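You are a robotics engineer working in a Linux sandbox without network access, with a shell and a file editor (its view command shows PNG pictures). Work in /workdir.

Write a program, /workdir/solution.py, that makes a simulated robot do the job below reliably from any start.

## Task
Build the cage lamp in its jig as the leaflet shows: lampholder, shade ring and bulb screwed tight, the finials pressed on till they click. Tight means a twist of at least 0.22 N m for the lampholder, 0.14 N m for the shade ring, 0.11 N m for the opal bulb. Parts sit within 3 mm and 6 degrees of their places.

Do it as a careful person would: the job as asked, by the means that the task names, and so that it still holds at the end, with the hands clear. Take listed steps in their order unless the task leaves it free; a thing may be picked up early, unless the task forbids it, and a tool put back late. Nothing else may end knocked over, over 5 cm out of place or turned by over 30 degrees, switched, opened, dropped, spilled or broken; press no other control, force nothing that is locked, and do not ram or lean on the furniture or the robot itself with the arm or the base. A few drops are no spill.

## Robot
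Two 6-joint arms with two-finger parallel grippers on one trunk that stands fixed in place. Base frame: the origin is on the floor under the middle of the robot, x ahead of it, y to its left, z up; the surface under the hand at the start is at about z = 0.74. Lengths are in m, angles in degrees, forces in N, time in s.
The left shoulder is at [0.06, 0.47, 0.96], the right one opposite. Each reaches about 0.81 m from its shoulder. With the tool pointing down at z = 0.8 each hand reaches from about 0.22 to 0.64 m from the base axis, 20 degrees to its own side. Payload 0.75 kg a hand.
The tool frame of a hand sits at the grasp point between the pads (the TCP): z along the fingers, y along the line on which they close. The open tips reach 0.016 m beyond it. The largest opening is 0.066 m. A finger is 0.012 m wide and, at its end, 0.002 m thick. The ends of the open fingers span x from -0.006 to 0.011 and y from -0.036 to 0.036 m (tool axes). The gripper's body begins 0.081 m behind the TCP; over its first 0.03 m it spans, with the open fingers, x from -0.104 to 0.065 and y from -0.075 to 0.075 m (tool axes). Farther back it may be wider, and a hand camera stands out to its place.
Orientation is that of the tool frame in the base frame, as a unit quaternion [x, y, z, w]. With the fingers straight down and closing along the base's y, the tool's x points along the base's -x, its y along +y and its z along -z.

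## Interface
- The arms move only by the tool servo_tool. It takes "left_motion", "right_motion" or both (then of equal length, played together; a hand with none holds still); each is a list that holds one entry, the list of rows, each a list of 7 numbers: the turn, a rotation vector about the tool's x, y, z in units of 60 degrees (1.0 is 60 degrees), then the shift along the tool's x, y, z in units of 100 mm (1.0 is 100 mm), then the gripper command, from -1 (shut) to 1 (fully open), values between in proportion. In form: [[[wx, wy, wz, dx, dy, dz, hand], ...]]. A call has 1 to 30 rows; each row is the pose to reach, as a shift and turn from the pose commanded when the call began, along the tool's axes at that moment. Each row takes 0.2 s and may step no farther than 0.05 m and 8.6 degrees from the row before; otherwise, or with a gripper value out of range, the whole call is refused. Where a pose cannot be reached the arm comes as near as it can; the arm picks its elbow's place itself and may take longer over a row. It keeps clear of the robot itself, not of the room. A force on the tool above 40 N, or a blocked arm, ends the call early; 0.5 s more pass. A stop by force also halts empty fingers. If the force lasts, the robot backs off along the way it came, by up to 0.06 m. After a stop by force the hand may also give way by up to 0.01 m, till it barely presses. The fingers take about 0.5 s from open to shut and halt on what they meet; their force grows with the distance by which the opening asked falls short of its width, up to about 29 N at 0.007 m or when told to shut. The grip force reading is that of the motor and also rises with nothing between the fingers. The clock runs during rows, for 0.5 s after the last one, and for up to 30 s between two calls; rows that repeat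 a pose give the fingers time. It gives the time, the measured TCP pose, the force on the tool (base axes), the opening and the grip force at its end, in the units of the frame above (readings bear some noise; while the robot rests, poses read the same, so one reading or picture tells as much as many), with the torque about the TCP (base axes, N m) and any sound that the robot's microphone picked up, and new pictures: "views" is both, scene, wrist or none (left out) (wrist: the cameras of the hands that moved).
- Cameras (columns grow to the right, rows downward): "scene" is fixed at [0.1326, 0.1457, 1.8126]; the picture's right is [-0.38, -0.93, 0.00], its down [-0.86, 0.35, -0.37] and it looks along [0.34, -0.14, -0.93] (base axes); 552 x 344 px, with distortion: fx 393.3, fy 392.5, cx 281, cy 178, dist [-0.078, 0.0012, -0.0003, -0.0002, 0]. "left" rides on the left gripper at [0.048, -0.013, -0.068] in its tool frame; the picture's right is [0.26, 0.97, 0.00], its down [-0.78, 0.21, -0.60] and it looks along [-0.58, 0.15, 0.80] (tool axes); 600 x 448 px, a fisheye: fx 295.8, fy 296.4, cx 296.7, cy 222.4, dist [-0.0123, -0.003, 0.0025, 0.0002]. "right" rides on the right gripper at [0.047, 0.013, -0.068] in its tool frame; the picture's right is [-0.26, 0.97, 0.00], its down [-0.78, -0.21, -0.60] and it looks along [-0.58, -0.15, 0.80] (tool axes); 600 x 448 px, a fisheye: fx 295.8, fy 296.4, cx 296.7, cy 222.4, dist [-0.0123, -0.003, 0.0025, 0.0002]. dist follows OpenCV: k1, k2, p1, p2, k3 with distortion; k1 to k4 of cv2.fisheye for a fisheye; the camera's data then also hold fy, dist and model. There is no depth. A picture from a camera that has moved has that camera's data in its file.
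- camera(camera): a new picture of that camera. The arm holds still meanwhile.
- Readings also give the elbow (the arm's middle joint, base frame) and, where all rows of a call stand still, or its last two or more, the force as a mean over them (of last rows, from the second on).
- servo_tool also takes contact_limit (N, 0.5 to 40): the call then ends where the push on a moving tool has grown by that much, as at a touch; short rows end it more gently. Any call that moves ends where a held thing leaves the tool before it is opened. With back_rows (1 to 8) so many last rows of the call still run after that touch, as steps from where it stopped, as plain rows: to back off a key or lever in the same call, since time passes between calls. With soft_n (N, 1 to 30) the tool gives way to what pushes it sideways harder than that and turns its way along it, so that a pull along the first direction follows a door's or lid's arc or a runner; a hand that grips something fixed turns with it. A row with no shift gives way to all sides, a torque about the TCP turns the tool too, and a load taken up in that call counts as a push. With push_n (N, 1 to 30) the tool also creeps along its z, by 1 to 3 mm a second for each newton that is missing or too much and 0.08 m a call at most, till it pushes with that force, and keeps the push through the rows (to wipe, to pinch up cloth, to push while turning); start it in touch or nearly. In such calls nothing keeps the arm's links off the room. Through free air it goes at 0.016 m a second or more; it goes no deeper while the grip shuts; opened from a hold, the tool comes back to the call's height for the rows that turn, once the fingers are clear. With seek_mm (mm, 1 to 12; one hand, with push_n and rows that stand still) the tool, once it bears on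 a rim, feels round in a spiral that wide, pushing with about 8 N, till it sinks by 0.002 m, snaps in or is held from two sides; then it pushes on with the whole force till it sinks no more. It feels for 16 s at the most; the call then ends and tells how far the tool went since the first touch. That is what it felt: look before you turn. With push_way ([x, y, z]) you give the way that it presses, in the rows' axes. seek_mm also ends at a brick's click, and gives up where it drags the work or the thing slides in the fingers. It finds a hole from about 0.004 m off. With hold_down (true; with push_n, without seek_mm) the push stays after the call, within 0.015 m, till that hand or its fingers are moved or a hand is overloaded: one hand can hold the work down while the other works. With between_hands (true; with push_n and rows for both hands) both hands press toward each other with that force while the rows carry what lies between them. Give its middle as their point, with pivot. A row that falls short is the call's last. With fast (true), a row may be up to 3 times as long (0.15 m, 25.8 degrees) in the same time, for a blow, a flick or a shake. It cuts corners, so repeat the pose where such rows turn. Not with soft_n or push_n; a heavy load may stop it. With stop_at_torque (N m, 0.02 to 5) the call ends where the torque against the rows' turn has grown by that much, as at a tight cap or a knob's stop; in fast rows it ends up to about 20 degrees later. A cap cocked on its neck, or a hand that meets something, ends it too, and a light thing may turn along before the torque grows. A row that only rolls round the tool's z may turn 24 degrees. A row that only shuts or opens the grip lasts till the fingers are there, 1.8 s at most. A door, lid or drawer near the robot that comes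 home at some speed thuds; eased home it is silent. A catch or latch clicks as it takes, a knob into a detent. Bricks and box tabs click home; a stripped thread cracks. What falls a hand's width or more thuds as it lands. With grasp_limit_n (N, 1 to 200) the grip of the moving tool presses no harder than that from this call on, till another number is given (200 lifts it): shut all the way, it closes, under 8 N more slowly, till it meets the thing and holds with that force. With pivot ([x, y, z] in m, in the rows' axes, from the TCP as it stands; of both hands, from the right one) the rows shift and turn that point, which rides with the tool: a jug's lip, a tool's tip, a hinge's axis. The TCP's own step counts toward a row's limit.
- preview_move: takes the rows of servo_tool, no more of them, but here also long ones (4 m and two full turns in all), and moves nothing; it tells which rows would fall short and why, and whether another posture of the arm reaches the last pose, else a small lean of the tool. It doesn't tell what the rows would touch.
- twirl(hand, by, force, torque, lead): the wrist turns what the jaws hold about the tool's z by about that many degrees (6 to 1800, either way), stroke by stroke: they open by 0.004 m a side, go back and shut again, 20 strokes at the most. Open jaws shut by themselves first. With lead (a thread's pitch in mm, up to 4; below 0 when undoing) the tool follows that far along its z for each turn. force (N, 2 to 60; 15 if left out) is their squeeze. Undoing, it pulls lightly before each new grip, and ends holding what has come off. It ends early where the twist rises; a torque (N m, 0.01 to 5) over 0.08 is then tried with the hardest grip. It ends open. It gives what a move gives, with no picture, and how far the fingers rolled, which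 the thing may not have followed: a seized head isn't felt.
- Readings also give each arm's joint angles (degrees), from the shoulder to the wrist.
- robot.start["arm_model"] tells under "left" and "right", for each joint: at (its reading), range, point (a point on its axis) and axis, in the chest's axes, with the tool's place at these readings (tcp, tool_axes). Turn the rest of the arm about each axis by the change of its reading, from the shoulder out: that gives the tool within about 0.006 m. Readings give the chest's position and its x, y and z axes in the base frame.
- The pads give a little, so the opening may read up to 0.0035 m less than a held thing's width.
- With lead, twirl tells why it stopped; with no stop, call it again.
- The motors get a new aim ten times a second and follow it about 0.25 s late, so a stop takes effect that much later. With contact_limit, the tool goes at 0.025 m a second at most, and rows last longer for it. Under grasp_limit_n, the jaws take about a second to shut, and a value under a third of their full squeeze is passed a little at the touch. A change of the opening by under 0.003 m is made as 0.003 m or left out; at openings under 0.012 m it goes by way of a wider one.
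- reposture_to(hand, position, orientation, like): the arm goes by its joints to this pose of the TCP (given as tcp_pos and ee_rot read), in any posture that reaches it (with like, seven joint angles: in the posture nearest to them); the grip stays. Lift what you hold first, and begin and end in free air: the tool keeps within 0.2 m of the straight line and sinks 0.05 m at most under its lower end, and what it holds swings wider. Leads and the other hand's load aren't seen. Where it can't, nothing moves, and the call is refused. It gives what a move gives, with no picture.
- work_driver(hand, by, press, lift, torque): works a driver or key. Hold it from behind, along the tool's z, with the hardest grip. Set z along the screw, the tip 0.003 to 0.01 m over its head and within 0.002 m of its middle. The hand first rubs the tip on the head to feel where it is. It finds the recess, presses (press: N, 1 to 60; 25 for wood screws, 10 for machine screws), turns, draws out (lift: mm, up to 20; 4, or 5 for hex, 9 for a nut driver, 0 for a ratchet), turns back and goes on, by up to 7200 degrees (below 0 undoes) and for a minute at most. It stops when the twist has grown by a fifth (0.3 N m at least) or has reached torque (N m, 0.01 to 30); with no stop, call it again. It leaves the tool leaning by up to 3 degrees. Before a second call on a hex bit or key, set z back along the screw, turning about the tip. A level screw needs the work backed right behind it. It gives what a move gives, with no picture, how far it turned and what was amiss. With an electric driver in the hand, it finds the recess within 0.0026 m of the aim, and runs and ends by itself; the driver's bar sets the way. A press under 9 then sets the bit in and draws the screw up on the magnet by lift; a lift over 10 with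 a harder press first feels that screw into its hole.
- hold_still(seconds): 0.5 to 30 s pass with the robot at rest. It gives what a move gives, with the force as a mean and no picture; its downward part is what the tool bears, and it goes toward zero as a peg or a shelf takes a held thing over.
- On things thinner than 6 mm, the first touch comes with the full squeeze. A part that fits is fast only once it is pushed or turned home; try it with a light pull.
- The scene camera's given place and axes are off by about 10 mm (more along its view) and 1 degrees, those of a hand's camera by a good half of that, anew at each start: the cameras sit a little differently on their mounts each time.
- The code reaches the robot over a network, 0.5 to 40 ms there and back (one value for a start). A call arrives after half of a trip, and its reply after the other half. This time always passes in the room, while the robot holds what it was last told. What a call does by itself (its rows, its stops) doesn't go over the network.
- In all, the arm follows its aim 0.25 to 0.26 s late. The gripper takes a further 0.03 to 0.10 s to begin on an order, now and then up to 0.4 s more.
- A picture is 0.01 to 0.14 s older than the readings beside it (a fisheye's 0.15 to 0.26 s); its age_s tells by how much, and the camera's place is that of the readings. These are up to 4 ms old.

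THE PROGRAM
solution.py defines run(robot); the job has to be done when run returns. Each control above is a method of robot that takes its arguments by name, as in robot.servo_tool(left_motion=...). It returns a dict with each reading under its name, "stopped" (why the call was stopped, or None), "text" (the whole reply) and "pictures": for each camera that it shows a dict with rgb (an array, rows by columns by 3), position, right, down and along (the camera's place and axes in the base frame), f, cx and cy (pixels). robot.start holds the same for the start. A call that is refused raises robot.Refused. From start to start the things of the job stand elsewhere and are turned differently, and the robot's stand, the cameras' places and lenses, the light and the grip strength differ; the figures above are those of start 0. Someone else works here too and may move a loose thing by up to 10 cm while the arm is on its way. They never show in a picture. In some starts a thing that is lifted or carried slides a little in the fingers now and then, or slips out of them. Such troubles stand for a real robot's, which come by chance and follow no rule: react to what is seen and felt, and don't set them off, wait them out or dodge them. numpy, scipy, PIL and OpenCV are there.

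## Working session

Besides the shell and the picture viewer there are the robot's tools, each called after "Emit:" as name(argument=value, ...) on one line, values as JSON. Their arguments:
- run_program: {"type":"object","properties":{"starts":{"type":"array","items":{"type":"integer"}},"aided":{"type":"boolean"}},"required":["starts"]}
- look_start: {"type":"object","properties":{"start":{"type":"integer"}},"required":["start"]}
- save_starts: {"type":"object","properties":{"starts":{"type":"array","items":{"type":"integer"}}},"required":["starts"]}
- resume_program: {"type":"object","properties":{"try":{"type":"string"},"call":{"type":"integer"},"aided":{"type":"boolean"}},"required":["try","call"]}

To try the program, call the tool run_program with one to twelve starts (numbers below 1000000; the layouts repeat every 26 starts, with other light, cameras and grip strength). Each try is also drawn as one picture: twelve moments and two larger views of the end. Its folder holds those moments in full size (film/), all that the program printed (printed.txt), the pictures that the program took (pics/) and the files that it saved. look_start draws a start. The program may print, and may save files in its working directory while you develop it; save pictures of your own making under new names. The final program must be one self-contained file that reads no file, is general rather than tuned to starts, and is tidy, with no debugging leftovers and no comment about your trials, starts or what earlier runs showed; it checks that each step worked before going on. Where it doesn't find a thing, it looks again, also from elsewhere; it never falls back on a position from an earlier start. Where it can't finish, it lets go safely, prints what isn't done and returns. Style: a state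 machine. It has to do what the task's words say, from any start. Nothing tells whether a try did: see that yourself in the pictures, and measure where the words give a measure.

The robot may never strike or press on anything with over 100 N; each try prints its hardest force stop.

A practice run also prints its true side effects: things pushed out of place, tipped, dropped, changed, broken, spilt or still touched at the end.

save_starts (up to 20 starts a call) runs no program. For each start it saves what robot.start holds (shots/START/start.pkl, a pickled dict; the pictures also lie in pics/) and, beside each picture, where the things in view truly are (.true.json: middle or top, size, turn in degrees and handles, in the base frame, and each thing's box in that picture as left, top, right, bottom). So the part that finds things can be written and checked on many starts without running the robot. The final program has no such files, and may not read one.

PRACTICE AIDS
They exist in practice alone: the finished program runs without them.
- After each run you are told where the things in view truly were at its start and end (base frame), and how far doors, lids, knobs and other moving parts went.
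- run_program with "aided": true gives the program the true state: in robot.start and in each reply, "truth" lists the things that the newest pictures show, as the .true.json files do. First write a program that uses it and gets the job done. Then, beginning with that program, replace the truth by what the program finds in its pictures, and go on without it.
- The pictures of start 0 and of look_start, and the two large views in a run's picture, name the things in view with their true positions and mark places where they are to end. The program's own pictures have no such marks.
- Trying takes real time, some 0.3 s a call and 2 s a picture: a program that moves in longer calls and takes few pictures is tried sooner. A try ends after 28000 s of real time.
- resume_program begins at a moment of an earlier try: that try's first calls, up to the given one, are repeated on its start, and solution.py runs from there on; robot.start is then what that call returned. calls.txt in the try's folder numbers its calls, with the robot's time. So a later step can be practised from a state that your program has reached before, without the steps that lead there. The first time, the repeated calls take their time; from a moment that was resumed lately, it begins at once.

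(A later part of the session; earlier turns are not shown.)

```bash
cd /workdir; ls; wc -l src/*; cat mk.sh dev.py sub.py
```

```text
ba.py
ba2.py
cal0.pkl
crop.py
dev.py
exp
free.pkl
geo.py
kfit.py
m.pkl
mk.sh
mock.py
mont.py
pics
runs
shapes_try.py
shots
solution.py
src
start0
sub.py
t.py
tab.py
tt.py
v
x.pkl
x0.pkl
  151 src/a_head.py
  227 src/b_views.py
  165 src/c_shapes.py
  158 src/d_vision.py
  144 src/e_arm.py
  167 src/f_plan.py
   80 src/g_parts.py
   93 src/h_find.py
  170 src/i_carry.py
  155 src/j_cell.py
  141 src/k_job.py
 1651 total
#!/bin/bash
# mk.sh files... -> solution.py
cd /workdir; python - "$@" <<'P'
import sys
open('solution.py','w').write('\n\n'.join(open(f).read().rstrip('\n')+'\n' for f in sys.argv[1:]))
P
import glob,pickle,time,sys,os
for f in sorted(glob.glob('/workdir/src/[a-y]_*.py')): exec(compile(open(f).read(),f,'exec'))
np.set_printoptions(linewidth=220,suppress=True,precision=2)
def old_views(run,links,tags=None):
    L=[o for o in pickle.load(open(run+'/log.pkl','rb')) if o['pictures'] and 'time_s' in o and (tags is None or o['tag'] in tags)]
    for s,l in links.items():
        if l.mount is None:
            m=[inverse(told_pose(o,s))@told_camera(o['pictures'][s]) for o in L if o['side']==s]
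            l.mount=pose(np.mean([a[:3,3] for a in m],0),Rotation.from_matrix([a[:3,:3] for a in m]).mean().as_matrix())
    V=[]
    for o in L:
        v=View(links[o['side']],o['pictures'][o['side']],o[o['side']+'_width']); v.o=o; V.append(v)
    return V
def show_err(l):
    e=l.errors; print(l.side,'off',np.degrees(e[:6]),'tilt',np.degrees(e[6:8]),'shift',e[8:11]*1e3,'cam',np.degrees(e[11:14]),e[14:]*1e3)
def plane(v,o,u,w,half,size=500,gamma=0.7,tick=0.01,hw=None):
    """picture of plane through o; u right, w up"""
    hw=hw or half; n=int(size*hw/half)
    a=(np.arange(n)+0.5)/n*2*hw-hw; b=(np.arange(size)+0.5)/size*2*half-half
    P=np.array(o)+a[None,:,None]*np.array(u)-b[:,None,None]*np.array(w)
    px=v.project(P).astype(np.float32); im=cv2.remap(v.rgb,px,None,cv2.INTER_CUBIC)
    im=np.ascontiguousarray((255*(np.clip(im,0,255)/255)**gamma).astype(np.uint8)[...,::-1]); ov=im.copy()
    for k in range(-int(max(half,hw)/tick),int(max(half,hw)/tick)+1):
        x=int((k*tick+hw)/(2*hw)*n); y=int((half-k*tick)/(2*half)*size); c=(0,0,255) if k==0 else (255,100,0)
        cv2.line(ov,(x,0),(x,size),c); cv2.line(ov,(0,y),(n,y),c)
        if k%(1 if half/tick<7 else 2)==0:
            cv2.putText(im,'%g'%round(k*tick*1e3),(x+2,12),0,0.4,(0,120,0)); cv2.putText(im,'%g'%round(k*tick*1e3),(2,y-2),0,0.4,(0,120,0))
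    return cv2.addWeighted(im,0.7,ov,0.3,0)
def grid(ims,cols,out='/workdir/v/a.png'):
    h=max(i.shape[0] for i in ims); w=max(i.shape[1] for i in ims)
    ims=[np.pad(i,((0,h-i.shape[0]),(0,w-i.shape[1]),(0,0))) for i in ims]
    while len(ims)%cols: ims.append(ims[0]*0)
    cv2.imwrite(out,np.vstack([np.hstack(ims[i:i+cols]) for i in range(0,len(ims),cols)]))
def boxc(lo,hi): return np.array([[x,y,z] for x in (lo[0],hi[0]) for y in (lo[1],hi[1]) for z in (lo[2],hi[2])])
def cal0():
    links,nud=pickle.load(open('/workdir/cal0.pkl','rb')); V=old_views('/workdir/runs/003_start0',links,['look'])
    for v,n in zip(V,nud): v.nudge=n; v.locate()
    return links,V
def top(v,c,half,**k): return plane(v,c,[0,-1,0],[1,0,0],half,**k)
def side(v,c,half,**k):
    d=unit((np.array(c)-v.eye)*[1,1,0]); return plane(v,c,np.cross(d,UP),UP,half,**k)
class T0:
    def __init__(s,shape,place): s.shape,s.place=shape,place
NONE=np.zeros((0,4))
def overlay(v,things,half=None,size=600,centre=None,gamma=0.7,spheres=NONE,draw=True,robot=False):
    c=v.project(apply(things[0].place,things[0].shape.middle) if centre is None else np.array(centre))
    if half is None: half=1.15*things[0].shape.radius*v.focal[0]/norm(v.eye-apply(things[0].place,things[0].shape.middle))+6
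    k=size/2/half; M=np.array([[-k,0,size/2+k*c[0]],[0,-k,size/2+k*c[1]]])
    im=cv2.warpAffine(v.rgb,M,(size,size),flags=cv2.INTER_CUBIC)
    im=np.ascontiguousarray((255*(np.clip(im,0,255)/255)**gamma).astype(np.uint8)[...,::-1])
    if draw:
      for t in things:
        tr=Trace(v,t,t.place,spheres(t) if callable(spheres) else spheres,4,600); a=tr.agreement(np.zeros(len(tr.points)),1.2).max(1,initial=0)/np.where(tr.outline,1,.5)
        for p,o,g in zip(tr.pixels@M[:,:2].T+M[:,2],tr.outline,a):
            cv2.circle(im,(int(p[0]*8),int(p[1]*8)),10,((0,255,0) if g>0.4 else (0,0,255)) if o else (255,200,0),-1,cv2.LINE_AA,3)
    if robot:
        for s in v.robot:
            d=norm(s[:3]-v.eye)
            if d<s[3]*1.2 or (s[:3]-v.eye)@v.camera[:3,2]<0.2*d: continue
            p=M@np.r_[v.project(s[:3]),1]; cv2.circle(im,(int(p[0]),int(p[1])),int(k*v.focal[0]*np.arcsin(s[3]/d)),(255,0,255),1,cv2.LINE_AA)
    return im
import json
class Fake:
    pass
def survey(run,cal=True):
    if isinstance(run,int): run=sorted(glob.glob('/workdir/runs/*_start%d/log.pkl'%run),key=lambda f:'007' not in f and '008' not in f)[0][:-8]
    L=pickle.load(open(run+'/log.pkl','rb')); c=Fake(); c.arms=[Arm(c,k) for k in SIDES]; V=[]
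    for a in c.arms:
        m=[inverse(told_pose(o,a.side))@told_camera(o['pictures'][a.side]) for o in L if o['side']==a.side]
        a.linkage.mount=pose(np.mean([x[:3,3] for x in m],0),Rotation.from_matrix([x[:3,:3] for x in m]).mean().as_matrix())
    done=cal and os.path.exists(run+'/cal.pkl')
    if done:
        err,nud=pickle.load(open(run+'/cal.pkl','rb'))
        for a,e in zip(c.arms,err): a.linkage.errors=e
    for o in L:
        for a in c.arms: a.read(o)
        a=c.arms[o['side']=='right']; V.append(View(a,o['pictures'][a.side]))
    if done:
        for v,n in zip(V,nud): v.nudge=n; v.locate()
    elif cal:
        for cell,reach in ((0.002,20),(0.0015,6),(0.00125,3)): n=calibrate(V,cell,reach)
        print(run,n)
        pickle.dump(([a.linkage.errors for a in c.arms],[v.nudge for v in V]),open(run+'/cal.pkl','wb'))
    return c,V
def truth(n):
    T={}
    for f in glob.glob('/workdir/shots/%d/pics/*.true.json'%(n%26)):
        d=json.load(open(f))
        for t in (d if isinstance(d,list) else d['things']): T[(t['name'],tuple(t['centre']))]=t
    return list(T.values())
def bgr(v,gamma=0.8): return np.ascontiguousarray((255*(np.clip(v.rgb,0,255)/255)**gamma).astype(np.uint8)[::-1,::-1,::-1])
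RUNS=[0,2,3,4,7,8,9,10,16,19,21,23]
def sub(f,*pairs):
    f='/workdir/'+f; s=open(f).read()
    for a,b in zip(pairs[::2],pairs[1::2]):
        assert s.count(a)==1,(f,a,s.count(a)); s=s.replace(a,b)
    open(f,'w').write(s)
```

```bash
cd /workdir; cat src/a_head.py src/b_views.py
```

```text
"""Builds the cage lamp in its jig, as a state machine for the two-armed robot."""
from functools import cache, cached_property
from itertools import islice

import cv2
import numpy as np
from scipy.sparse.csgraph import dijkstra
from scipy.spatial import cKDTree
from scipy.spatial.transform import Rotation

TABLE = 0.74
UP = np.array([0.0, 0.0, 1.0])
SIDES = {"left": -1.0, "right": 1.0}
rad = np.radians
norm = np.linalg.norm


class Setback(Exception):
    """A step did not come out as it should."""


# ---------------------------------------------------------------- geometry

def unit(v):
    return v / np.maximum(norm(v, axis=-1, keepdims=True), 1e-12)


def wrap(angle, period=2 * np.pi):
    return (angle + period / 2) % period - period / 2


def rot(axis, angle):
    """Rotation matrices about the x (0), y (1) or z (2) axis, for one angle or many."""
    angle = np.asarray(angle, float)
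    i, j = (axis + 1) % 3, (axis + 2) % 3
    m = np.zeros(angle.shape + (3, 3))
    m[..., axis, axis] = 1
    m[..., i, i] = m[..., j, j] = np.cos(angle)
    m[..., j, i] = np.sin(angle)
    m[..., i, j] = -m[..., j, i]
    return m


def turn(rotvec):
    return Rotation.from_rotvec(rotvec).as_matrix()


def rotvec(matrix):
    return Rotation.from_matrix(matrix).as_rotvec()


def pose(place=(0, 0, 0), axes=np.eye(3)):
    """The matrices of one pose or many."""
    t = np.zeros(np.broadcast_shapes(np.shape(place)[:-1], axes.shape[:-2]) + (4, 4))
    t[..., :3, :3], t[..., :3, 3], t[..., 3, 3] = axes, place, 1
    return t


def inverse(t):
    return pose(-t[:3, :3].T @ t[:3, 3], t[:3, :3].T)


def apply(t, points):
    return np.asarray(points, float) @ t[:3, :3].T + t[:3, 3]


def shifted(t, by):
    return pose(t[..., :3, 3] + by, t[..., :3, :3])


def raised(t, height):
    return shifted(t, UP * height)


def backed(t, by):
    return shifted(t, -by * t[..., :3, 2])


def turned(t, vector, about):
    """The pose t after a turn by a rotation vector about a point."""
    r = turn(vector)
    return pose(about + r @ (t[:3, 3] - about), r @ t[:3, :3])


def between(a, b, share):
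    return pose(a[:3, 3] + share * (b[:3, 3] - a[:3, 3]),
                turn(share * rotvec(b[:3, :3] @ a[:3, :3].T)) @ a[:3, :3])


def apart(a, b):
    """Distance and angle between two poses."""
    return norm(a[:3, 3] - b[:3, 3]), norm(rotvec(a[:3, :3] @ b[:3, :3].T))


def heading(v):
    return np.arctan2(v[1], v[0])


def polar(radius, angle, z=0.0):
    radius, angle, z = np.broadcast_arrays(radius, angle, z)
    return np.stack([radius * np.cos(angle), radius * np.sin(angle), z], -1)


def tool_axes(yaw, lean=0.0, roll=0.0):
    """Fingers down and leaning toward yaw, the way that the hand's camera faces."""
    return rot(2, yaw) @ rot(1, -lean) @ np.diag([-1.0, 1.0, -1.0]) @ rot(2, roll)


# -------------------------------------------------------------- kinematics

UPPER_ARM = np.array([0.05955, 0.0, 0.3])
FOREARM = 0.3
HAND = 0.2


def shoulder(side):
    return np.array([0.06, -0.47 * SIDES[side], 0.96])


def chain(side, q):
    """Elbow, wrist, TCP and tool axes for joint angles q (one set or many)."""
    s, q = SIDES[side], np.asarray(q)
    r = rot(2, s * q[..., 0]) @ rot(1, q[..., 1])
    elbow = shoulder(side) + r @ UPPER_ARM
    r = r @ rot(1, q[..., 2])
    wrist = elbow + FOREARM * r[..., 2]
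    r = r @ rot(2, s * q[..., 3]) @ rot(1, q[..., 4]) @ rot(2, s * q[..., 5])
    return elbow, wrist, wrist + HAND * r[..., 2], r


def forward(side, q):
    return pose(*chain(side, q)[2:])


def backward(side, t):
    """Joint angles for tool poses t, elbow up and wrist bent down; NaN beyond reach."""
    s = SIDES[side]
    w = t[..., :3, 3] - HAND * t[..., :3, 2] - shoulder(side)
    upper, crank = norm(UPPER_ARM), np.arctan2(UPPER_ARM[0], UPPER_ARM[2])
    cos = ((w * w).sum(-1) - upper ** 2 - FOREARM ** 2) / (2 * upper * FOREARM)
    bend = np.arccos(np.where(np.abs(cos) <= 1, cos, np.nan))
    swing = np.arctan2(w[..., 1], w[..., 0])
    rise = (np.arctan2(np.hypot(w[..., 0], w[..., 1]), w[..., 2])
            - np.arctan2(FOREARM * np.sin(bend), upper + FOREARM * cos))
    m = np.swapaxes(rot(2, swing) @ rot(1, rise + bend), -1, -2) @ t[..., :3, :3]
    return np.stack([s * swing, rise - crank, bend + crank,
                     s * np.arctan2(m[..., 1, 2], m[..., 0, 2]),
                     np.arccos(np.clip(m[..., 2, 2], -1, 1)),
                     s * np.arctan2(m[..., 2, 1], -m[..., 2, 0])], -1)


# ------------------------------------------------------------- calibration

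class Linkage:
    """One arm as it truly is. Its errors: joint offsets, tilt and shift of its foot, and
    turn and shift of its camera."""

    SPREAD = np.r_[rad([1, 1, 1, 3, 3, 3, 0.5, 0.5]), [0.003] * 3, rad([0.7] * 3), [0.008] * 3]

    def __init__(self, side):
        self.side = side
        self.errors = np.zeros(len(self.SPREAD))
        self.mount = None

    def foot(self, errors=None):
        e = self.errors if errors is None else errors
        return shifted(turned(np.eye(4), np.r_[e[6:8], 0], shoulder(self.side)), e[8:11])

    def tool(self, q, errors=None):
        """The true pose of the tool at the joint readings q."""
        e = self.errors if errors is None else errors
        return self.foot(e) @ forward(self.side, q + e[:6])

    def joints(self, t):
        """The joint readings at which the tool truly has the poses t."""
        return backward(self.side, inverse(self.foot()) @ t) - self.errors[:6]

    def lens(self, errors=None):
        e = self.errors if errors is None else errors
        return pose(self.mount[:3, 3] + e[14:], turn(e[11:14]) @ self.mount[:3, :3])

    def camera(self, q, errors=None):
        return self.tool(q, errors) @ self.lens(errors)


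def told_pose(reply, side):
    return pose(reply[side + "_tcp_pos"], Rotation.from_quat(reply[side + "_ee_rot"]).as_matrix())


def told_camera(picture):
    axes = np.array([picture["right"], picture["down"], picture["along"]]).T
    return pose(picture["position"], Rotation.from_matrix(axes).as_matrix())


class View:
    """A picture of a hand's fisheye camera, with the place that it was taken from and the
    parts of the robot that stand in it."""

    def __init__(self, arm, picture):
        self.linkage, self.picture, self.width = arm.linkage, picture, arm.width
        self.other = arm.other.spheres(loaded=False)
        self.rgb = np.asarray(picture["rgb"], np.float32)
        self.focal = np.array([picture["f"], picture["fy"]])
        self.middle = np.array([picture["cx"], picture["cy"]])
        self.nudge = np.zeros(6)
        self.locate()

    def locate(self):
        link = self.linkage
        self.q = backward(link.side, told_camera(self.picture) @ inverse(link.mount))
        t = link.camera(self.q)
        self.camera = pose(t[:3, 3] + self.nudge[:3], turn(self.nudge[3:]) @ t[:3, :3])
        self.eye = self.camera[:3, 3]
        self.tool = self.camera @ inverse(link.lens())
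        self.robot = np.vstack([placed(self.tool, fingers(self.width)), self.other])

    def project(self, points):
        c = (points - self.eye) @ self.camera[:3, :3]
        r = np.hypot(c[..., 0], c[..., 1]) + 1e-12
        angle = np.arctan2(r, c[..., 2])
        bent = angle * np.polyval(np.r_[self.picture["dist"][3::-1], 1], np.minimum(angle, 1.3) ** 2)
        return c[..., :2] * (bent / r)[..., None] * self.focal + self.middle

    def inside(self, pixels, border=3):
        size = np.array(self.rgb.shape[1::-1])
        return (((pixels > border) & (pixels < size - 1 - border)).all(-1)
                & (norm((pixels - self.middle) / self.focal, axis=-1) < 1.03))

    @cached_property
    def free(self):
        """An image that is 1 where the robot is not in the way."""
        free = np.ones(self.rgb.shape[:2], np.uint8)
        rays, radii = self.robot[:, :3] - self.eye, self.robot[:, 3]
        far = norm(rays, axis=1)
        ahead = (rays @ self.camera[:3, 2] > 0.2 * far) & (far > radii)
        for pixel, size in zip(self.project(self.robot[ahead, :3]), np.arcsin(radii[ahead] / far[ahead])):
            cv2.circle(free, np.int32(pixel), int(1.1 * size * self.focal[0] + 6), 0, -1)
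        return free

    def shows(self, pixels):
        return self.inside(pixels) & (sample(self.free, pixels) > 0)

    @cached_property
    def tint(self):
        """The picture as lightness, redness and yellowness against the table's colour."""
        pixels = self.project(np.stack(np.meshgrid(np.arange(0.28, 0.72, 0.01), np.arange(-0.55, 0.4, 0.01), TABLE), -1))
        shown, logs = self.shows(pixels), np.log(self.rgb + 10)
        table = sample(logs, pixels[shown]) if shown.any() else logs[self.free > 0]
        return (logs - np.median(table, 0)) @ np.float32([[1 / 3, 1, 0.5], [1 / 3, -1, 0.5], [1 / 3, 0, -1]])


def sample(image, pixels):
    """The image's values at any array of pixel places."""
    flat = np.asarray(pixels, np.float32).reshape(-1, 2)
    count = len(flat)
    flat = np.vstack([flat, np.zeros((-count % 512, 2), np.float32)]).reshape(-1, 512, 2)
    values = cv2.remap(image, flat, None, cv2.INTER_LINEAR, borderMode=cv2.BORDER_REPLICATE)
    return values.reshape((-1,) + image.shape[2:])[:count].reshape(pixels.shape[:-1] + image.shape[2:])


def blur(image, sigma):
    return cv2.GaussianBlur(image, (0, 0), sigma)


class Grain:
    """The wood grain of the table top as one view shows it from straight above."""

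    CORNER, EXTENT, HALF = np.array([0.14, -0.7]), np.array([0.62, 1.3]), 11

    def __init__(self, view, cell, raised_things):
        self.view, self.cell = view, cell
        cells = np.indices((self.EXTENT / cell).astype(int)).transpose(1, 2, 0)
        points = self.place(cells)
        pixels = view.project(points)
        red = blur(view.rgb[..., 0], 1.2)
        bright = cv2.erode(np.float32(red > 0.6 * np.percentile(red, 75)), np.ones((7, 7)))
        smear = ((points - view.eye) ** 2).sum(-1) / (view.eye[2] - TABLE) / view.focal[0]
        good = np.float32((sample(bright, pixels) > 0.99) & view.inside(pixels) & (smear < 2.2 * cell))
        for corners in raised_things:
            below = corners[corners[:, 2] < view.eye[2] - 0.01] - view.eye
            shadow = view.eye[:2] + below[:, :2] * (TABLE - view.eye[2]) / below[:, 2:]
            outline = cv2.convexHull(np.int32((shadow - self.CORNER) / cell)[:, ::-1].copy())
            cv2.fillConvexPoly(good, outline, 0)
        light = sample(np.log(view.rgb[..., 1:].mean(-1) + 10), pixels) * good
        fine, broad = (blur(light, s) / (blur(good, s) + 1e-6) for s in (1, 4))
        self.image = np.tanh((fine - broad) / 0.04) * good
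        self.whole = cv2.erode(good, np.ones((2 * self.HALF + 1,) * 2), borderValue=0) > 0
        self.richness = cv2.cornerMinEigenVal(self.image, 2 * self.HALF - 3)

    def place(self, cells):
        flat = self.CORNER + self.cell * cells
        return np.concatenate([flat, np.full(flat.shape[:-1] + (1,), TABLE)], -1)

    def shared(self, other):
        return np.argwhere((self.whole & other.whole)[::self.HALF, ::self.HALF]) * self.HALF

    def matches(self, other, reach, most=70):
        """Rays of both cameras to the same bits of grain, and how sharply each bit is set."""
        h, far = self.HALF, self.HALF + reach
        spots = self.shared(other)
        spots = spots[((spots >= far) & (spots < np.array(self.image.shape) - far)).all(1)]
        found = []
        for i, j in spots[np.argsort(-self.richness[tuple(spots.T)])[:most]]:
            score = cv2.matchTemplate(other.image[i - far:i + far + 1, j - far:j + far + 1],
                                      self.image[i - h:i + h + 1, j - h:j + h + 1], cv2.TM_CCOEFF_NORMED)
            _, top, _, (x, y) = cv2.minMaxLoc(score)
            if top < 0.72 or min(x, y) == 0 or max(x, y) == 2 * reach:
                continue
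            n = score[y - 1:y + 2, x - 1:x + 2]
            skew = (n[0, 2] + n[2, 0] - n[2, 2] - n[0, 0]) / 4
            bend = np.array([[2 * top - n[0, 1] - n[2, 1], skew], [skew, 2 * top - n[1, 0] - n[1, 2]]])
            sharp, ways = np.linalg.eigh(bend)
            if sharp[0] < 0.002:
                continue
            part = np.linalg.solve(bend, [n[2, 1] - n[0, 1], n[1, 2] - n[1, 0]]) / 2
            if np.abs(part).max() < 1.2:
                weight = ways * np.sqrt(np.maximum(sharp - 0.01, 1e-4) / (1.02 - top)) @ ways.T
                found.append(np.r_[i, j, i + y - reach + part[0], j + x - reach + part[1], weight.ravel()])
        found = np.reshape(found, (-1, 8))
        return (apply(inverse(self.view.camera), self.place(found[:, :2])),
                apply(inverse(other.view.camera), self.place(found[:, 2:4])),
                found[:, 4:].reshape(-1, 2, 2) / self.cell)


def table_hits(cameras, rays):
    """Where the rays meet the table, and how that changes with each camera's pose."""
    eye, way = cameras[:, :3, 3], np.einsum("nij,nj->ni", cameras[:, :3, :3], rays)
    way = way * (TABLE - eye[:, 2:]) / way[:, 2:]
    slide = np.concatenate([np.tile(np.eye(2), (len(way), 1, 1)), -way[:, :2, None] / way[:, 2:, None]], 2)
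    return (eye + way)[:, :2], np.concatenate([slide, np.cross(way[:, None], slide)], 2)


def camera_slopes(view):
    """How a view's camera pose changes with its arm's errors."""
    link, step = view.linkage, 1e-5
    now = link.camera(view.q)
    then = [link.camera(view.q, link.errors + step * e) for e in np.eye(len(link.errors))]
    return np.array([np.r_[t[:3, 3] - now[:3, 3], rotvec(t[:3, :3] @ now[:3, :3].T)] for t in then]).T / step


def calibrate(views, cell, reach, raised_things=()):
    """Sets both arms' errors so that all views agree on the table's grain.
    Returns the number of agreeing bits of grain for each view."""
    grains = [Grain(v, cell, raised_things) for v in views]
    pairs = {(i, j): a.matches(b, reach) for j, b in enumerate(grains) for i, a in enumerate(grains[:j])}
    first, second = (np.concatenate([np.full(len(m[0]), k[n]) for k, m in pairs.items()]) for n in (0, 1))
    rays_a, rays_b, weight = (np.concatenate([m[n] for m in pairs.values()]) for n in range(3))
    links = sorted({v.linkage for v in views}, key=lambda link: link.side)
    size, count = len(Linkage.SPREAD), len(views)
    spread = np.concatenate([Linkage.SPREAD for _ in links] + [[0.0003] * 3 + [0.001] * 3] * count)
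    rows = np.arange(len(first))
    for scale in np.maximum(0.3, 0.5 * reach * 0.65 ** np.arange(12)):
        cameras = np.array([v.camera for v in views])
        hit_a, slope_a = table_hits(cameras[first], rays_a)
        hit_b, slope_b = table_hits(cameras[second], rays_b)
        miss = np.einsum("nij,nj->ni", weight, hit_a - hit_b)
        slopes = np.zeros((len(miss), count, 2, 6))
        for index, slope in ((first, slope_a), (second, -slope_b)):
            slopes[rows, index] = weight @ slope
            slopes[rows, index, :, 2] -= miss / (2 * (cameras[index, 2, 3:] - TABLE))
        trust = 0.3 / scale / (1 + (miss ** 2).sum(1) / scale ** 2)
        slopes = (slopes * trust[:, None, None, None]).transpose(0, 2, 1, 3).reshape(-1, 6 * count)
        share = np.hstack([np.zeros((6 * count, size * len(links))), np.eye(6 * count)])
        for n, view in enumerate(views):
            k = links.index(view.linkage)
            share[6 * n:6 * n + 6, size * k:size * (k + 1)] = camera_slopes(view)
        now = np.concatenate([link.errors for link in links] + [v.nudge for v in views])
        now -= np.linalg.solve(share.T @ (slopes.T @ slopes) @ share + np.diag(spread ** -2),
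                               share.T @ (slopes.T @ (miss * trust[:, None]).ravel()) + now / spread ** 2)
        for k, link in enumerate(links):
            link.errors = now[size * k:size * (k + 1)]
        for view, nudge in zip(views, now[size * len(links):].reshape(-1, 6)):
            view.nudge = nudge
            view.locate()
    agreed = norm(miss, axis=1) < 0.4
    return np.bincount(np.r_[first[agreed], second[agreed]], minlength=count)
```

```bash
cd /workdir; cat src/c_shapes.py src/d_vision.py
```

```text
# ------------------------------------------------------------------ shapes
# Shapes are given in millimetres, as stacks of rings that run counter-clockwise.

BEAD = 0.0025
DARK, PLAIN, BRIGHT = -1, 0, 1
SIXTHS = rad(60) * np.arange(6)


def ring(radius, z, sides=48):
    return polar(radius, np.arange(sides) * 2 * np.pi / sides, z)


def hexagon(flats, z):
    return ring(flats / np.sqrt(3), z, 6)


def oblong(x0, x1, y0, y1, z):
    return np.array([[x1, y0, z], [x1, y1, z], [x0, y1, z], [x0, y0, z]], float)


def lathe(*profile):
    return np.array([ring(radius, z) for radius, z in profile])


def box(x0, x1, y0, y1, z0, z1):
    return np.array([oblong(x0, x1, y0, y1, z) for z in (z0, z1)])


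def bar(path, across, width, depth):
    """A bar along a flat path: its width lies across the path's plane, its depth in it."""
    path, across = np.array(path, float), np.array(across, float)
    ways = unit(np.diff(path, axis=0))
    ways = np.vstack([ways[:1], unit(ways[1:] + ways[:-1]) / norm(ways[1:] + ways[:-1], axis=1)[:, None] * 2,
                      ways[-1:]])
    section = oblong(-depth / 2, depth / 2, -width / 2, width / 2, 0)
    return path[:, None] + section[:, :1] * np.cross(across, ways)[:, None] + section[:, 1:2] * across


def six_round(rings):
    return [rings @ rot(2, angle).T for angle in SIXTHS]


class Shape:
    """The edges and the skin of a thing. Solids and marks (outlines on a level face) come
    with their tone against what is around them."""

    def __init__(self, solids, marks=(), spacing=2.0):
        self.spacing, self.rows, skin = spacing, [], []
        for rings, tone in solids:
            ends = [np.broadcast_to(r.mean(0), r.shape)[None] for r in (rings[0], rings[-1])]
            a = np.concatenate([ends[0], rings, ends[1]])
            b = np.roll(a, -1, 1)
            faces = unit(np.cross(b[1:] - a[:-1], a[1:] - b[:-1]))
            self.add(a[1:-1], b[1:-1], faces[:-1], faces[1:], tone)
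            self.add(a[1:-2], a[2:-1], np.roll(faces, 1, 1)[1:-1], faces[1:-1], tone)
            for i, k in np.ndindex(faces.shape[:2]):
                corners = np.array([[a[i, k], b[i, k]], [a[i + 1, k], b[i + 1, k]]])
                u, v = (self.shares(norm(np.diff(corners, axis=n), axis=-1).max(), 2 * spacing) for n in (0, 1))
                skin.append(np.einsum("ia,jb,abc->ijc", np.c_[1 - u, u], np.c_[1 - v, v], corners).reshape(-1, 3)
                            - 2 * faces[i, k])
        for outline, tone in marks:
            after = np.roll(outline, -1, 0)
            facing = np.broadcast_to(unit(np.cross(outline, after).sum(0)), outline.shape)
            self.add(outline, after, facing, facing, tone, np.cross(after - outline, facing))
        rows = np.concatenate(self.rows)
        self.points, self.ways, self.outward = rows[:, :3] / 1000, rows[:, 3:6], rows[:, 6:9]
        self.faces, self.tones = rows[:, 9:15].reshape(-1, 2, 3), rows[:, 15]
        self.marked = rows[:, 16] > 0
        self.sharp = (self.faces[:, 0] * self.faces[:, 1]).sum(1) < 0.8
        skin = np.concatenate(skin)
        self.beads = skin[np.unique(np.round(skin / (1.6 * spacing)), axis=0, return_index=True)[1]] / 1000
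        self.bead = BEAD * max(1, spacing / 2.5)
        coarse = self.beads[np.unique(np.round(self.beads / 0.009), axis=0, return_index=True)[1]]
        self.coarse = np.c_[coarse, np.full(len(coarse), 0.004)]
        self.middle = (self.points.min(0) + self.points.max(0)) / 2
        self.radius = norm(self.points - self.middle, axis=1).max()

    @staticmethod
    def shares(length, spacing):
        count = max(1, round(length / spacing))
        return (np.arange(count) + 0.5) / count

    def add(self, starts, ends, one, other, tone, outward=None):
        marked = outward is not None
        columns = (starts, ends, one, other, outward if marked else one + other)
        for a, b, m, n, out in zip(*(np.reshape(c, (-1, 3)) for c in columns)):
            shares = self.shares(norm(b - a), self.spacing)[:, None]
            rest = np.r_[unit(b - a), unit(out), m, n, tone, marked]
            self.rows.append(np.hstack([a + shares * (b - a), np.tile(rest, (len(shares), 1))]))


def balls(x0, x1, y0, y1, z0, z1, radius):
    """Spheres that fill a box, as rows of centre and radius in metres."""
    lines = [np.linspace(a + 0.7 * radius, b - 0.7 * radius, int(np.ceil((b - a) / (1.4 * radius))))
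             if b - a > 2 * radius else [(a + b) / 2] for a, b in ((x0, x1), (y0, y1), (z0, z1))]
    centres = np.stack(np.meshgrid(*lines), -1).reshape(-1, 3)
    return np.c_[centres, np.full(len(centres), radius)] / 1000


def finger_balls():
    rows, z = [], 15.0
    while z > -75:
        x0, x1, y0, y1 = (np.interp(-z, [-16, 0, 40, 55], column) for column in
                          ([-2, -7, -26, -33], [8, 13, 24, 27], [0, 0, 2, 3], [2.5, 8, 27, 29]))
        radius = max((y1 - y0) / 2, 1.5)
        rows.append(balls(x0, x1, y0, y1, z, z, radius))
        z -= 1.3 * radius
    return np.vstack(rows)


FINGER = finger_balls()
PALM = np.vstack([balls(-38, 20, -80, 80, -103, -75, 15), balls(-35, 25, -28, 28, -140, -100, 30),
                  balls(-104, -45, -38, 38, -152, -97, 25), balls(28, 70, -30, 30, -108, -62, 17),
                  balls(-35, 35, -35, 35, -245, -130, 42)])
PEDESTALS = np.array([np.r_[shoulder(side) - drop * UP, radius] for side in SIDES
                      for drop, radius in ((0.1, 0.075), (0.19, 0.1))])


def fingers(opening):
    finger = FINGER + [0, opening / 2, 0, 0]
    return np.vstack([finger, finger * [1, -1, 1, 1]])


def hand_balls(opening):
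    return np.vstack([fingers(opening), PALM])


def placed(t, spheres):
    return np.c_[apply(t, spheres[:, :3]), spheres[:, 3]]


RIB_PATH = np.array([(x, 0, z) for x, z in ((-3.5, 4), (-3.5, 25.8), (28, 47.4), (53.2, 119), (28, 155.7), (28, 166.7))])
DOME = [(27.3 * np.cos(a), 76.3 + 27.3 * np.sin(a)) for a in rad(np.arange(0, 81, 16))]
SLANT = pose((0, 0, 4), rot(1, rad(30)))

SHAPES = {
    "jig": lambda: Shape(
        [(box(-54.8, 54.8, -54.8, 54.8, 0, 11.8), PLAIN), (lathe((21, 11.8), (21, 33)), PLAIN)],
        [(hexagon(22.6, 33), DARK)] + [(ring(4, 12, 12) + [x, y, 0], PLAIN) for x in (-42, 42) for y in (-42, 42)]),
    "racks": lambda: Shape(
        [(box(75, 135, -415, -165, 0, 24), PLAIN), (box(-5, 45, 140, 440, 0, 24), PLAIN),
         (box(-160, 30, -321, -309, 0, 12), PLAIN), (box(-160, 30, -391, -379, 0, 12), PLAIN)], spacing=2.5),
    "leaflet": lambda: Shape([(apply(SLANT, box(0, 4, -210, 210, 0, 301)), BRIGHT)], spacing=6),
    "cord grip": lambda: Shape(
        [(np.array([hexagon(22, 0), hexagon(22, 26)]), DARK), (np.array([hexagon(13.6, 26), hexagon(13.6, 83.3)]), DARK),
         (lathe((5, 83.3), (5, 97.2)), DARK)], spacing=1.5),
    "collar": lambda: Shape([(lathe((26.8, 0), (26.8, 16)), DARK)], [(ring(8.3, 16, 24), DARK)]),
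    "hub": lambda: Shape(
        [(lathe((52, 0), (52, 26)), DARK), (lathe((14.5, 26), (14.5, 40)), PLAIN)],
        [(hexagon(14, 40), DARK)] + [(slot @ rot(2, rad(30)).T, DARK) for slot in six_round(oblong(35, 45, -2.6, 2.6, 26))]),
    "lampholder": lambda: Shape([(lathe((19, 0.3), (19, 55.4)), BRIGHT)],
                                [(ring(13.4, 55.4, 32), DARK), (ring(5.3, 0.3, 24)[::-1], DARK)]),
    "sleeve": lambda: Shape([(lathe((22, 0.3), (22, 49.2)), DARK)], [(ring(19.7, 49.2), DARK)]),
    "shade ring": lambda: Shape([(lathe((26.9, 0.3), (26.9, 11.4)), DARK)], [(ring(19.4, 11.4), PLAIN)]),
    "bulb": lambda: Shape([(lathe((12.7, 0), (12.7, 25)), PLAIN), (lathe((14.3, 25), (17.2, 40), (25.6, 66), *DOME), BRIGHT)]),
    "rib": lambda: Shape(
        [(bar(RIB_PATH, (0, 1, 0), 4.3, 4.75), DARK), (box(-7.8, 7.8, -5.5, 5.5, 0, 4), DARK),
         (box(-4.5, 4.5, -2, 2, -20, 0), DARK), (box(20.5, 35.5, -2, 2, 166.7, 170.8), DARK),
         (lathe((1.8, 170.8), (1.8, 181), (0.3, 186))[:, ::4] + [28, 0, 0], PLAIN)], spacing=1.5),
    "hoop": lambda: Shape(
        [(part, DARK) for part in six_round(bar(polar(76.3, np.linspace(0.11, rad(60) - 0.11, 8), 2.5), UP, 4.4, 9.3))
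         + six_round(box(66, 86.8, -8.2, 8.2, 0.3, 4.7))],
        [(eye, DARK) for eye in six_round(oblong(71.2, 81.6, -2.7, 2.7, 4.7))]),
    "finial": lambda: Shape([(lathe((7.4, 0), (7.4, 10.8), (3, 16.2))[:, ::2], DARK)], spacing=1.2),
}
# --------------------------------------------------------------- measuring

def hidden(eye, points, spheres, depth=0.005):
    """Which points lie behind any of the spheres (rows of centre and radius)."""
    rays, ways = points - eye, spheres[:, :3] - eye
    far, near = norm(rays, axis=1), norm(ways, axis=1)
    rays, ways = rays / far[:, None], ways / near[:, None]
    size = np.arcsin(np.minimum(spheres[:, 3] / near, 1))
    middle = unit(rays.mean(0))
    reach = np.arccos(np.clip(rays @ middle, -1, 1)).max()
    keep = (np.arccos(np.clip(ways @ middle, -1, 1)) < reach + size) & (near < far.max()) & (size < 1.5)
    return ((rays @ ways[keep].T > np.cos(size[keep])) & (near[keep] < far[:, None] - depth)).any(1)


def visible_edges(thing, place, eye, spheres, most):
    """The edge points of a thing that show from an eye, and which of them are outlines."""
    s = thing.shape
    sight = unit(apply(inverse(place), eye) - s.points)
    facing = (s.faces * sight[:, None]).sum(-1) > 0.02
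    outline = (facing[:, 0] != facing[:, 1]) | (s.marked & facing[:, 0])
    keep = (outline | (facing.all(1) & s.sharp)) & (np.abs((s.ways * sight).sum(1)) < 0.93)
    index = np.flatnonzero(keep)
    index = index[np.unique(np.linspace(0, len(index) - 1, most).astype(int))]
    points = apply(place, s.points[index])
    own = np.c_[apply(place, s.beads), np.full(len(s.beads), 0.75 * BEAD)]
    index = index[~(hidden(eye, points, own, 0.007) | hidden(eye, points, spheres))]
    return index, outline[index]


class Trace:
    """A thing's edges as one view should show them, and the steps in the picture across each."""

    PEAKS = 5

    def __init__(self, view, thing, place, spheres, reach, most=300):
        s = thing.shape
        index, outline = visible_edges(thing, place, view.eye, np.vstack([spheres, view.robot]), most)
        seen = view.inside(view.project(apply(place, s.points[index])), 6)
        index, self.outline = index[seen], outline[seen]
        self.points = apply(place, s.points[index])
        self.pixels = view.project(self.points)
        slopes = (view.project(self.points[:, None] + 1e-5 * np.eye(3)) - self.pixels[:, None]) / 1e-5
        along, out = (np.einsum("ni,nij->nj", v[index] @ place[:3, :3].T, slopes) for v in (s.ways, s.outward))
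        along = unit(along)
        self.across = along[:, ::-1] * [1, -1]
        self.across *= np.where((self.across * out).sum(1) < 0, -1, 1)[:, None]
        self.slide = np.einsum("nij,nj->ni", slopes, self.across)
        self.slopes = np.hstack([self.slide, np.cross(self.points - apply(place, s.middle), self.slide)])
        self.steps, self.strengths = self.find_steps(view, along, reach, s.tones[index] * self.outline)
        self.strengths *= np.where(self.outline, 1, 0.5)[:, None]

    def find_steps(self, view, along, reach, tones):
        if not len(along):
            return np.zeros((2, 0, self.PEAKS))
        offsets = np.arange(-reach - 2, reach + 3)
        line = self.pixels[:, None] + offsets[:, None] * self.across[:, None]
        colours = sum(sample(view.rgb, line + k * along[:, None]) for k in (-1.2, 0, 1.2)) / 3
        change = (colours[:, 2:] - colours[:, :-2]) / 2
        size = norm(change, axis=-1)
        contrast = norm(change / (colours[:, 1:-1] + 30), axis=-1)
        strength = contrast ** 2 / (contrast ** 2 + 0.06 ** 2)
        strength *= np.where((change @ [0, 1, 2]) * tones[:, None] > 0, 0.35, 1)
        before, here, after = size[:, :-2], size[:, 1:-1], size[:, 2:]
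        strength = strength[:, 1:-1] * (here > before) * (here >= after)
        steps = offsets[2:-2] + (after - before) / np.maximum(4 * here - 2 * before - 2 * after, 1e-6)
        best = np.argsort(-strength, axis=1)[:, :self.PEAKS]
        return np.take_along_axis(np.clip(steps, -reach, reach), best, 1), np.take_along_axis(strength, best, 1)

    def agreement(self, offsets, width):
        """How well each step in the picture fits its edge, were the edges moved by offsets."""
        return self.strengths * np.exp(-0.5 * ((self.steps - offsets[:, None]) / width) ** 2)


def moved(thing, place, twist):
    return shifted(turned(place, twist[3:], apply(place, thing.shape.middle)), twist[:3])


def freedom(shift=0.0, tilt=0.0, spin=0.0, lift=0.0):
    """The ways that a thing may be off, as columns of twists: metres and degrees."""
    return np.diag([shift, shift, lift, rad(tilt), rad(tilt), rad(spin)])


def telling(thing, ways):
    """The freedom without turns of a round thing about its axis."""
    if thing.round:
        axis = thing.place[:3, 2]
        ways = np.vstack([ways[:3], ways[3:] - np.outer(axis, axis @ ways[3:])])
    return ways[:, norm(ways, axis=0) > 1e-9]


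def search(thing, place, ways, views, spheres):
    """The pose within about two freedoms of a guess at which most edges meet steps, and how many do."""
    scale = max(v.focal[0] / norm(v.eye - apply(place, thing.shape.middle)) for v in views)
    slack = norm(ways[:3], axis=1).max() + thing.shape.radius * norm(ways[3:], axis=1).max() / 2
    reach = int(np.clip(2.5 * slack * scale, 5, 40))
    traces = [Trace(v, thing, place, spheres, reach, 500 // max(2, len(views))) for v in views]
    slopes = np.float32(np.concatenate([t.slopes for t in traces]) @ ways)
    if len(slopes) < 8:
        return place, 0.0
    grid, rows = np.arange(-reach - 4, reach + 4.5, 0.5), np.arange(len(slopes))
    steps, strengths = (np.concatenate([getattr(t, n) for t in traces]) for n in ("steps", "strengths"))
    chance = np.random.default_rng(0)
    tries = chance.normal(size=(2000, ways.shape[1]))
    stride = 1 / np.sqrt((slopes ** 2).mean(0) * ways.shape[1] + 4)
    for width in np.geomspace(max(1.2, reach / 8), 1, 5):
        table = (strengths[..., None] * np.exp(-0.5 * ((steps[..., None] - grid) / width) ** 2)).max(1)
        cells = np.clip(2 * (np.float32(tries) @ slopes.T - grid[0]) + 0.5, 0, len(grid) - 1).astype(int)
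        scores = table[rows, cells].mean(1) * (1 - 0.01 * (tries ** 2).sum(1))
        best = tries[np.argsort(-scores)[:40]]
        tries = np.vstack([best, np.repeat(best, 20, 0) + 1.5 * width * stride * chance.normal(size=(800, len(stride)))])
    return moved(thing, place, ways @ best[0]), scores.max()


class Fit:
    """Sets the poses of some things so that their edges agree with the views.
    Each guess is a thing and its freedom; things without freedom serve as landmarks."""

    def __init__(self, guesses, views, spheres_without, drift=0.0006):
        self.things = [thing for thing, _ in guesses]
        self.ways = [telling(thing, ways) for thing, ways in guesses]
        self.views, self.spheres = views, [spheres_without(thing) for thing in self.things]
        self.places = [search(thing, thing.place, ways, views, spheres)[0] if ways.size else thing.place
                       for thing, ways, spheres in zip(self.things, self.ways, self.spheres)]
        self.drifts = np.zeros((len(views), 3))
        for _ in range(2):
            self.refine(drift)

    def refine(self, drift):
        ends = np.cumsum([0] + [ways.shape[1] for ways in self.ways] + [3] * len(self.views))
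        traces, blocks = [], []
        for k, (thing, place, spheres) in enumerate(zip(self.things, self.places, self.spheres)):
            for n, view in enumerate(self.views, len(self.things)):
                trace = Trace(view, thing, place, spheres, 6)
                slopes = np.zeros((len(trace.points), ends[-1]))
                slopes[:, ends[k]:ends[k + 1]] = trace.slopes @ self.ways[k]
                slopes[:, ends[n]:ends[n + 1]] = trace.slide * drift
                traces.append(trace)
                blocks.append(slopes)
        change = np.zeros(ends[-1])
        for width in (2, 2, 1.5, 1.2, 1, 0.8, 0.8, 0.8):
            normal, pull = np.eye(ends[-1]), np.zeros(ends[-1])
            for trace, slopes in zip(traces, blocks):
                fits = trace.agreement(slopes @ change, width)
                weights = 0.6 * trace.strengths * fits / (fits.sum(1, keepdims=True) + 0.1)
                normal += slopes.T @ (slopes * weights.sum(1)[:, None])
                pull += slopes.T @ (weights * trace.steps).sum(1)
            change = np.linalg.solve(normal, pull)
        spread, count = np.linalg.inv(normal), len(self.views)
        self.support, self.seen, self.doubt = [], [], []
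        for k, (thing, ways) in enumerate(zip(self.things, self.ways)):
            part = slice(ends[k], ends[k + 1])
            self.places[k] = moved(thing, self.places[k], ways @ change[part])
            met = np.concatenate([t.agreement(s @ change, 1.2).max(1)[t.outline]
                                  for t, s in list(zip(traces, blocks))[k * count:(k + 1) * count]])
            self.support.append(met.sum() / (len(met) + 3))
            self.seen.append(len(met))
            self.doubt.append(np.sqrt(np.diag(ways @ spread[part, part] @ ways.T)))
        self.drifts = change[ends[len(self.things)]:].reshape(-1, 3) * drift
```

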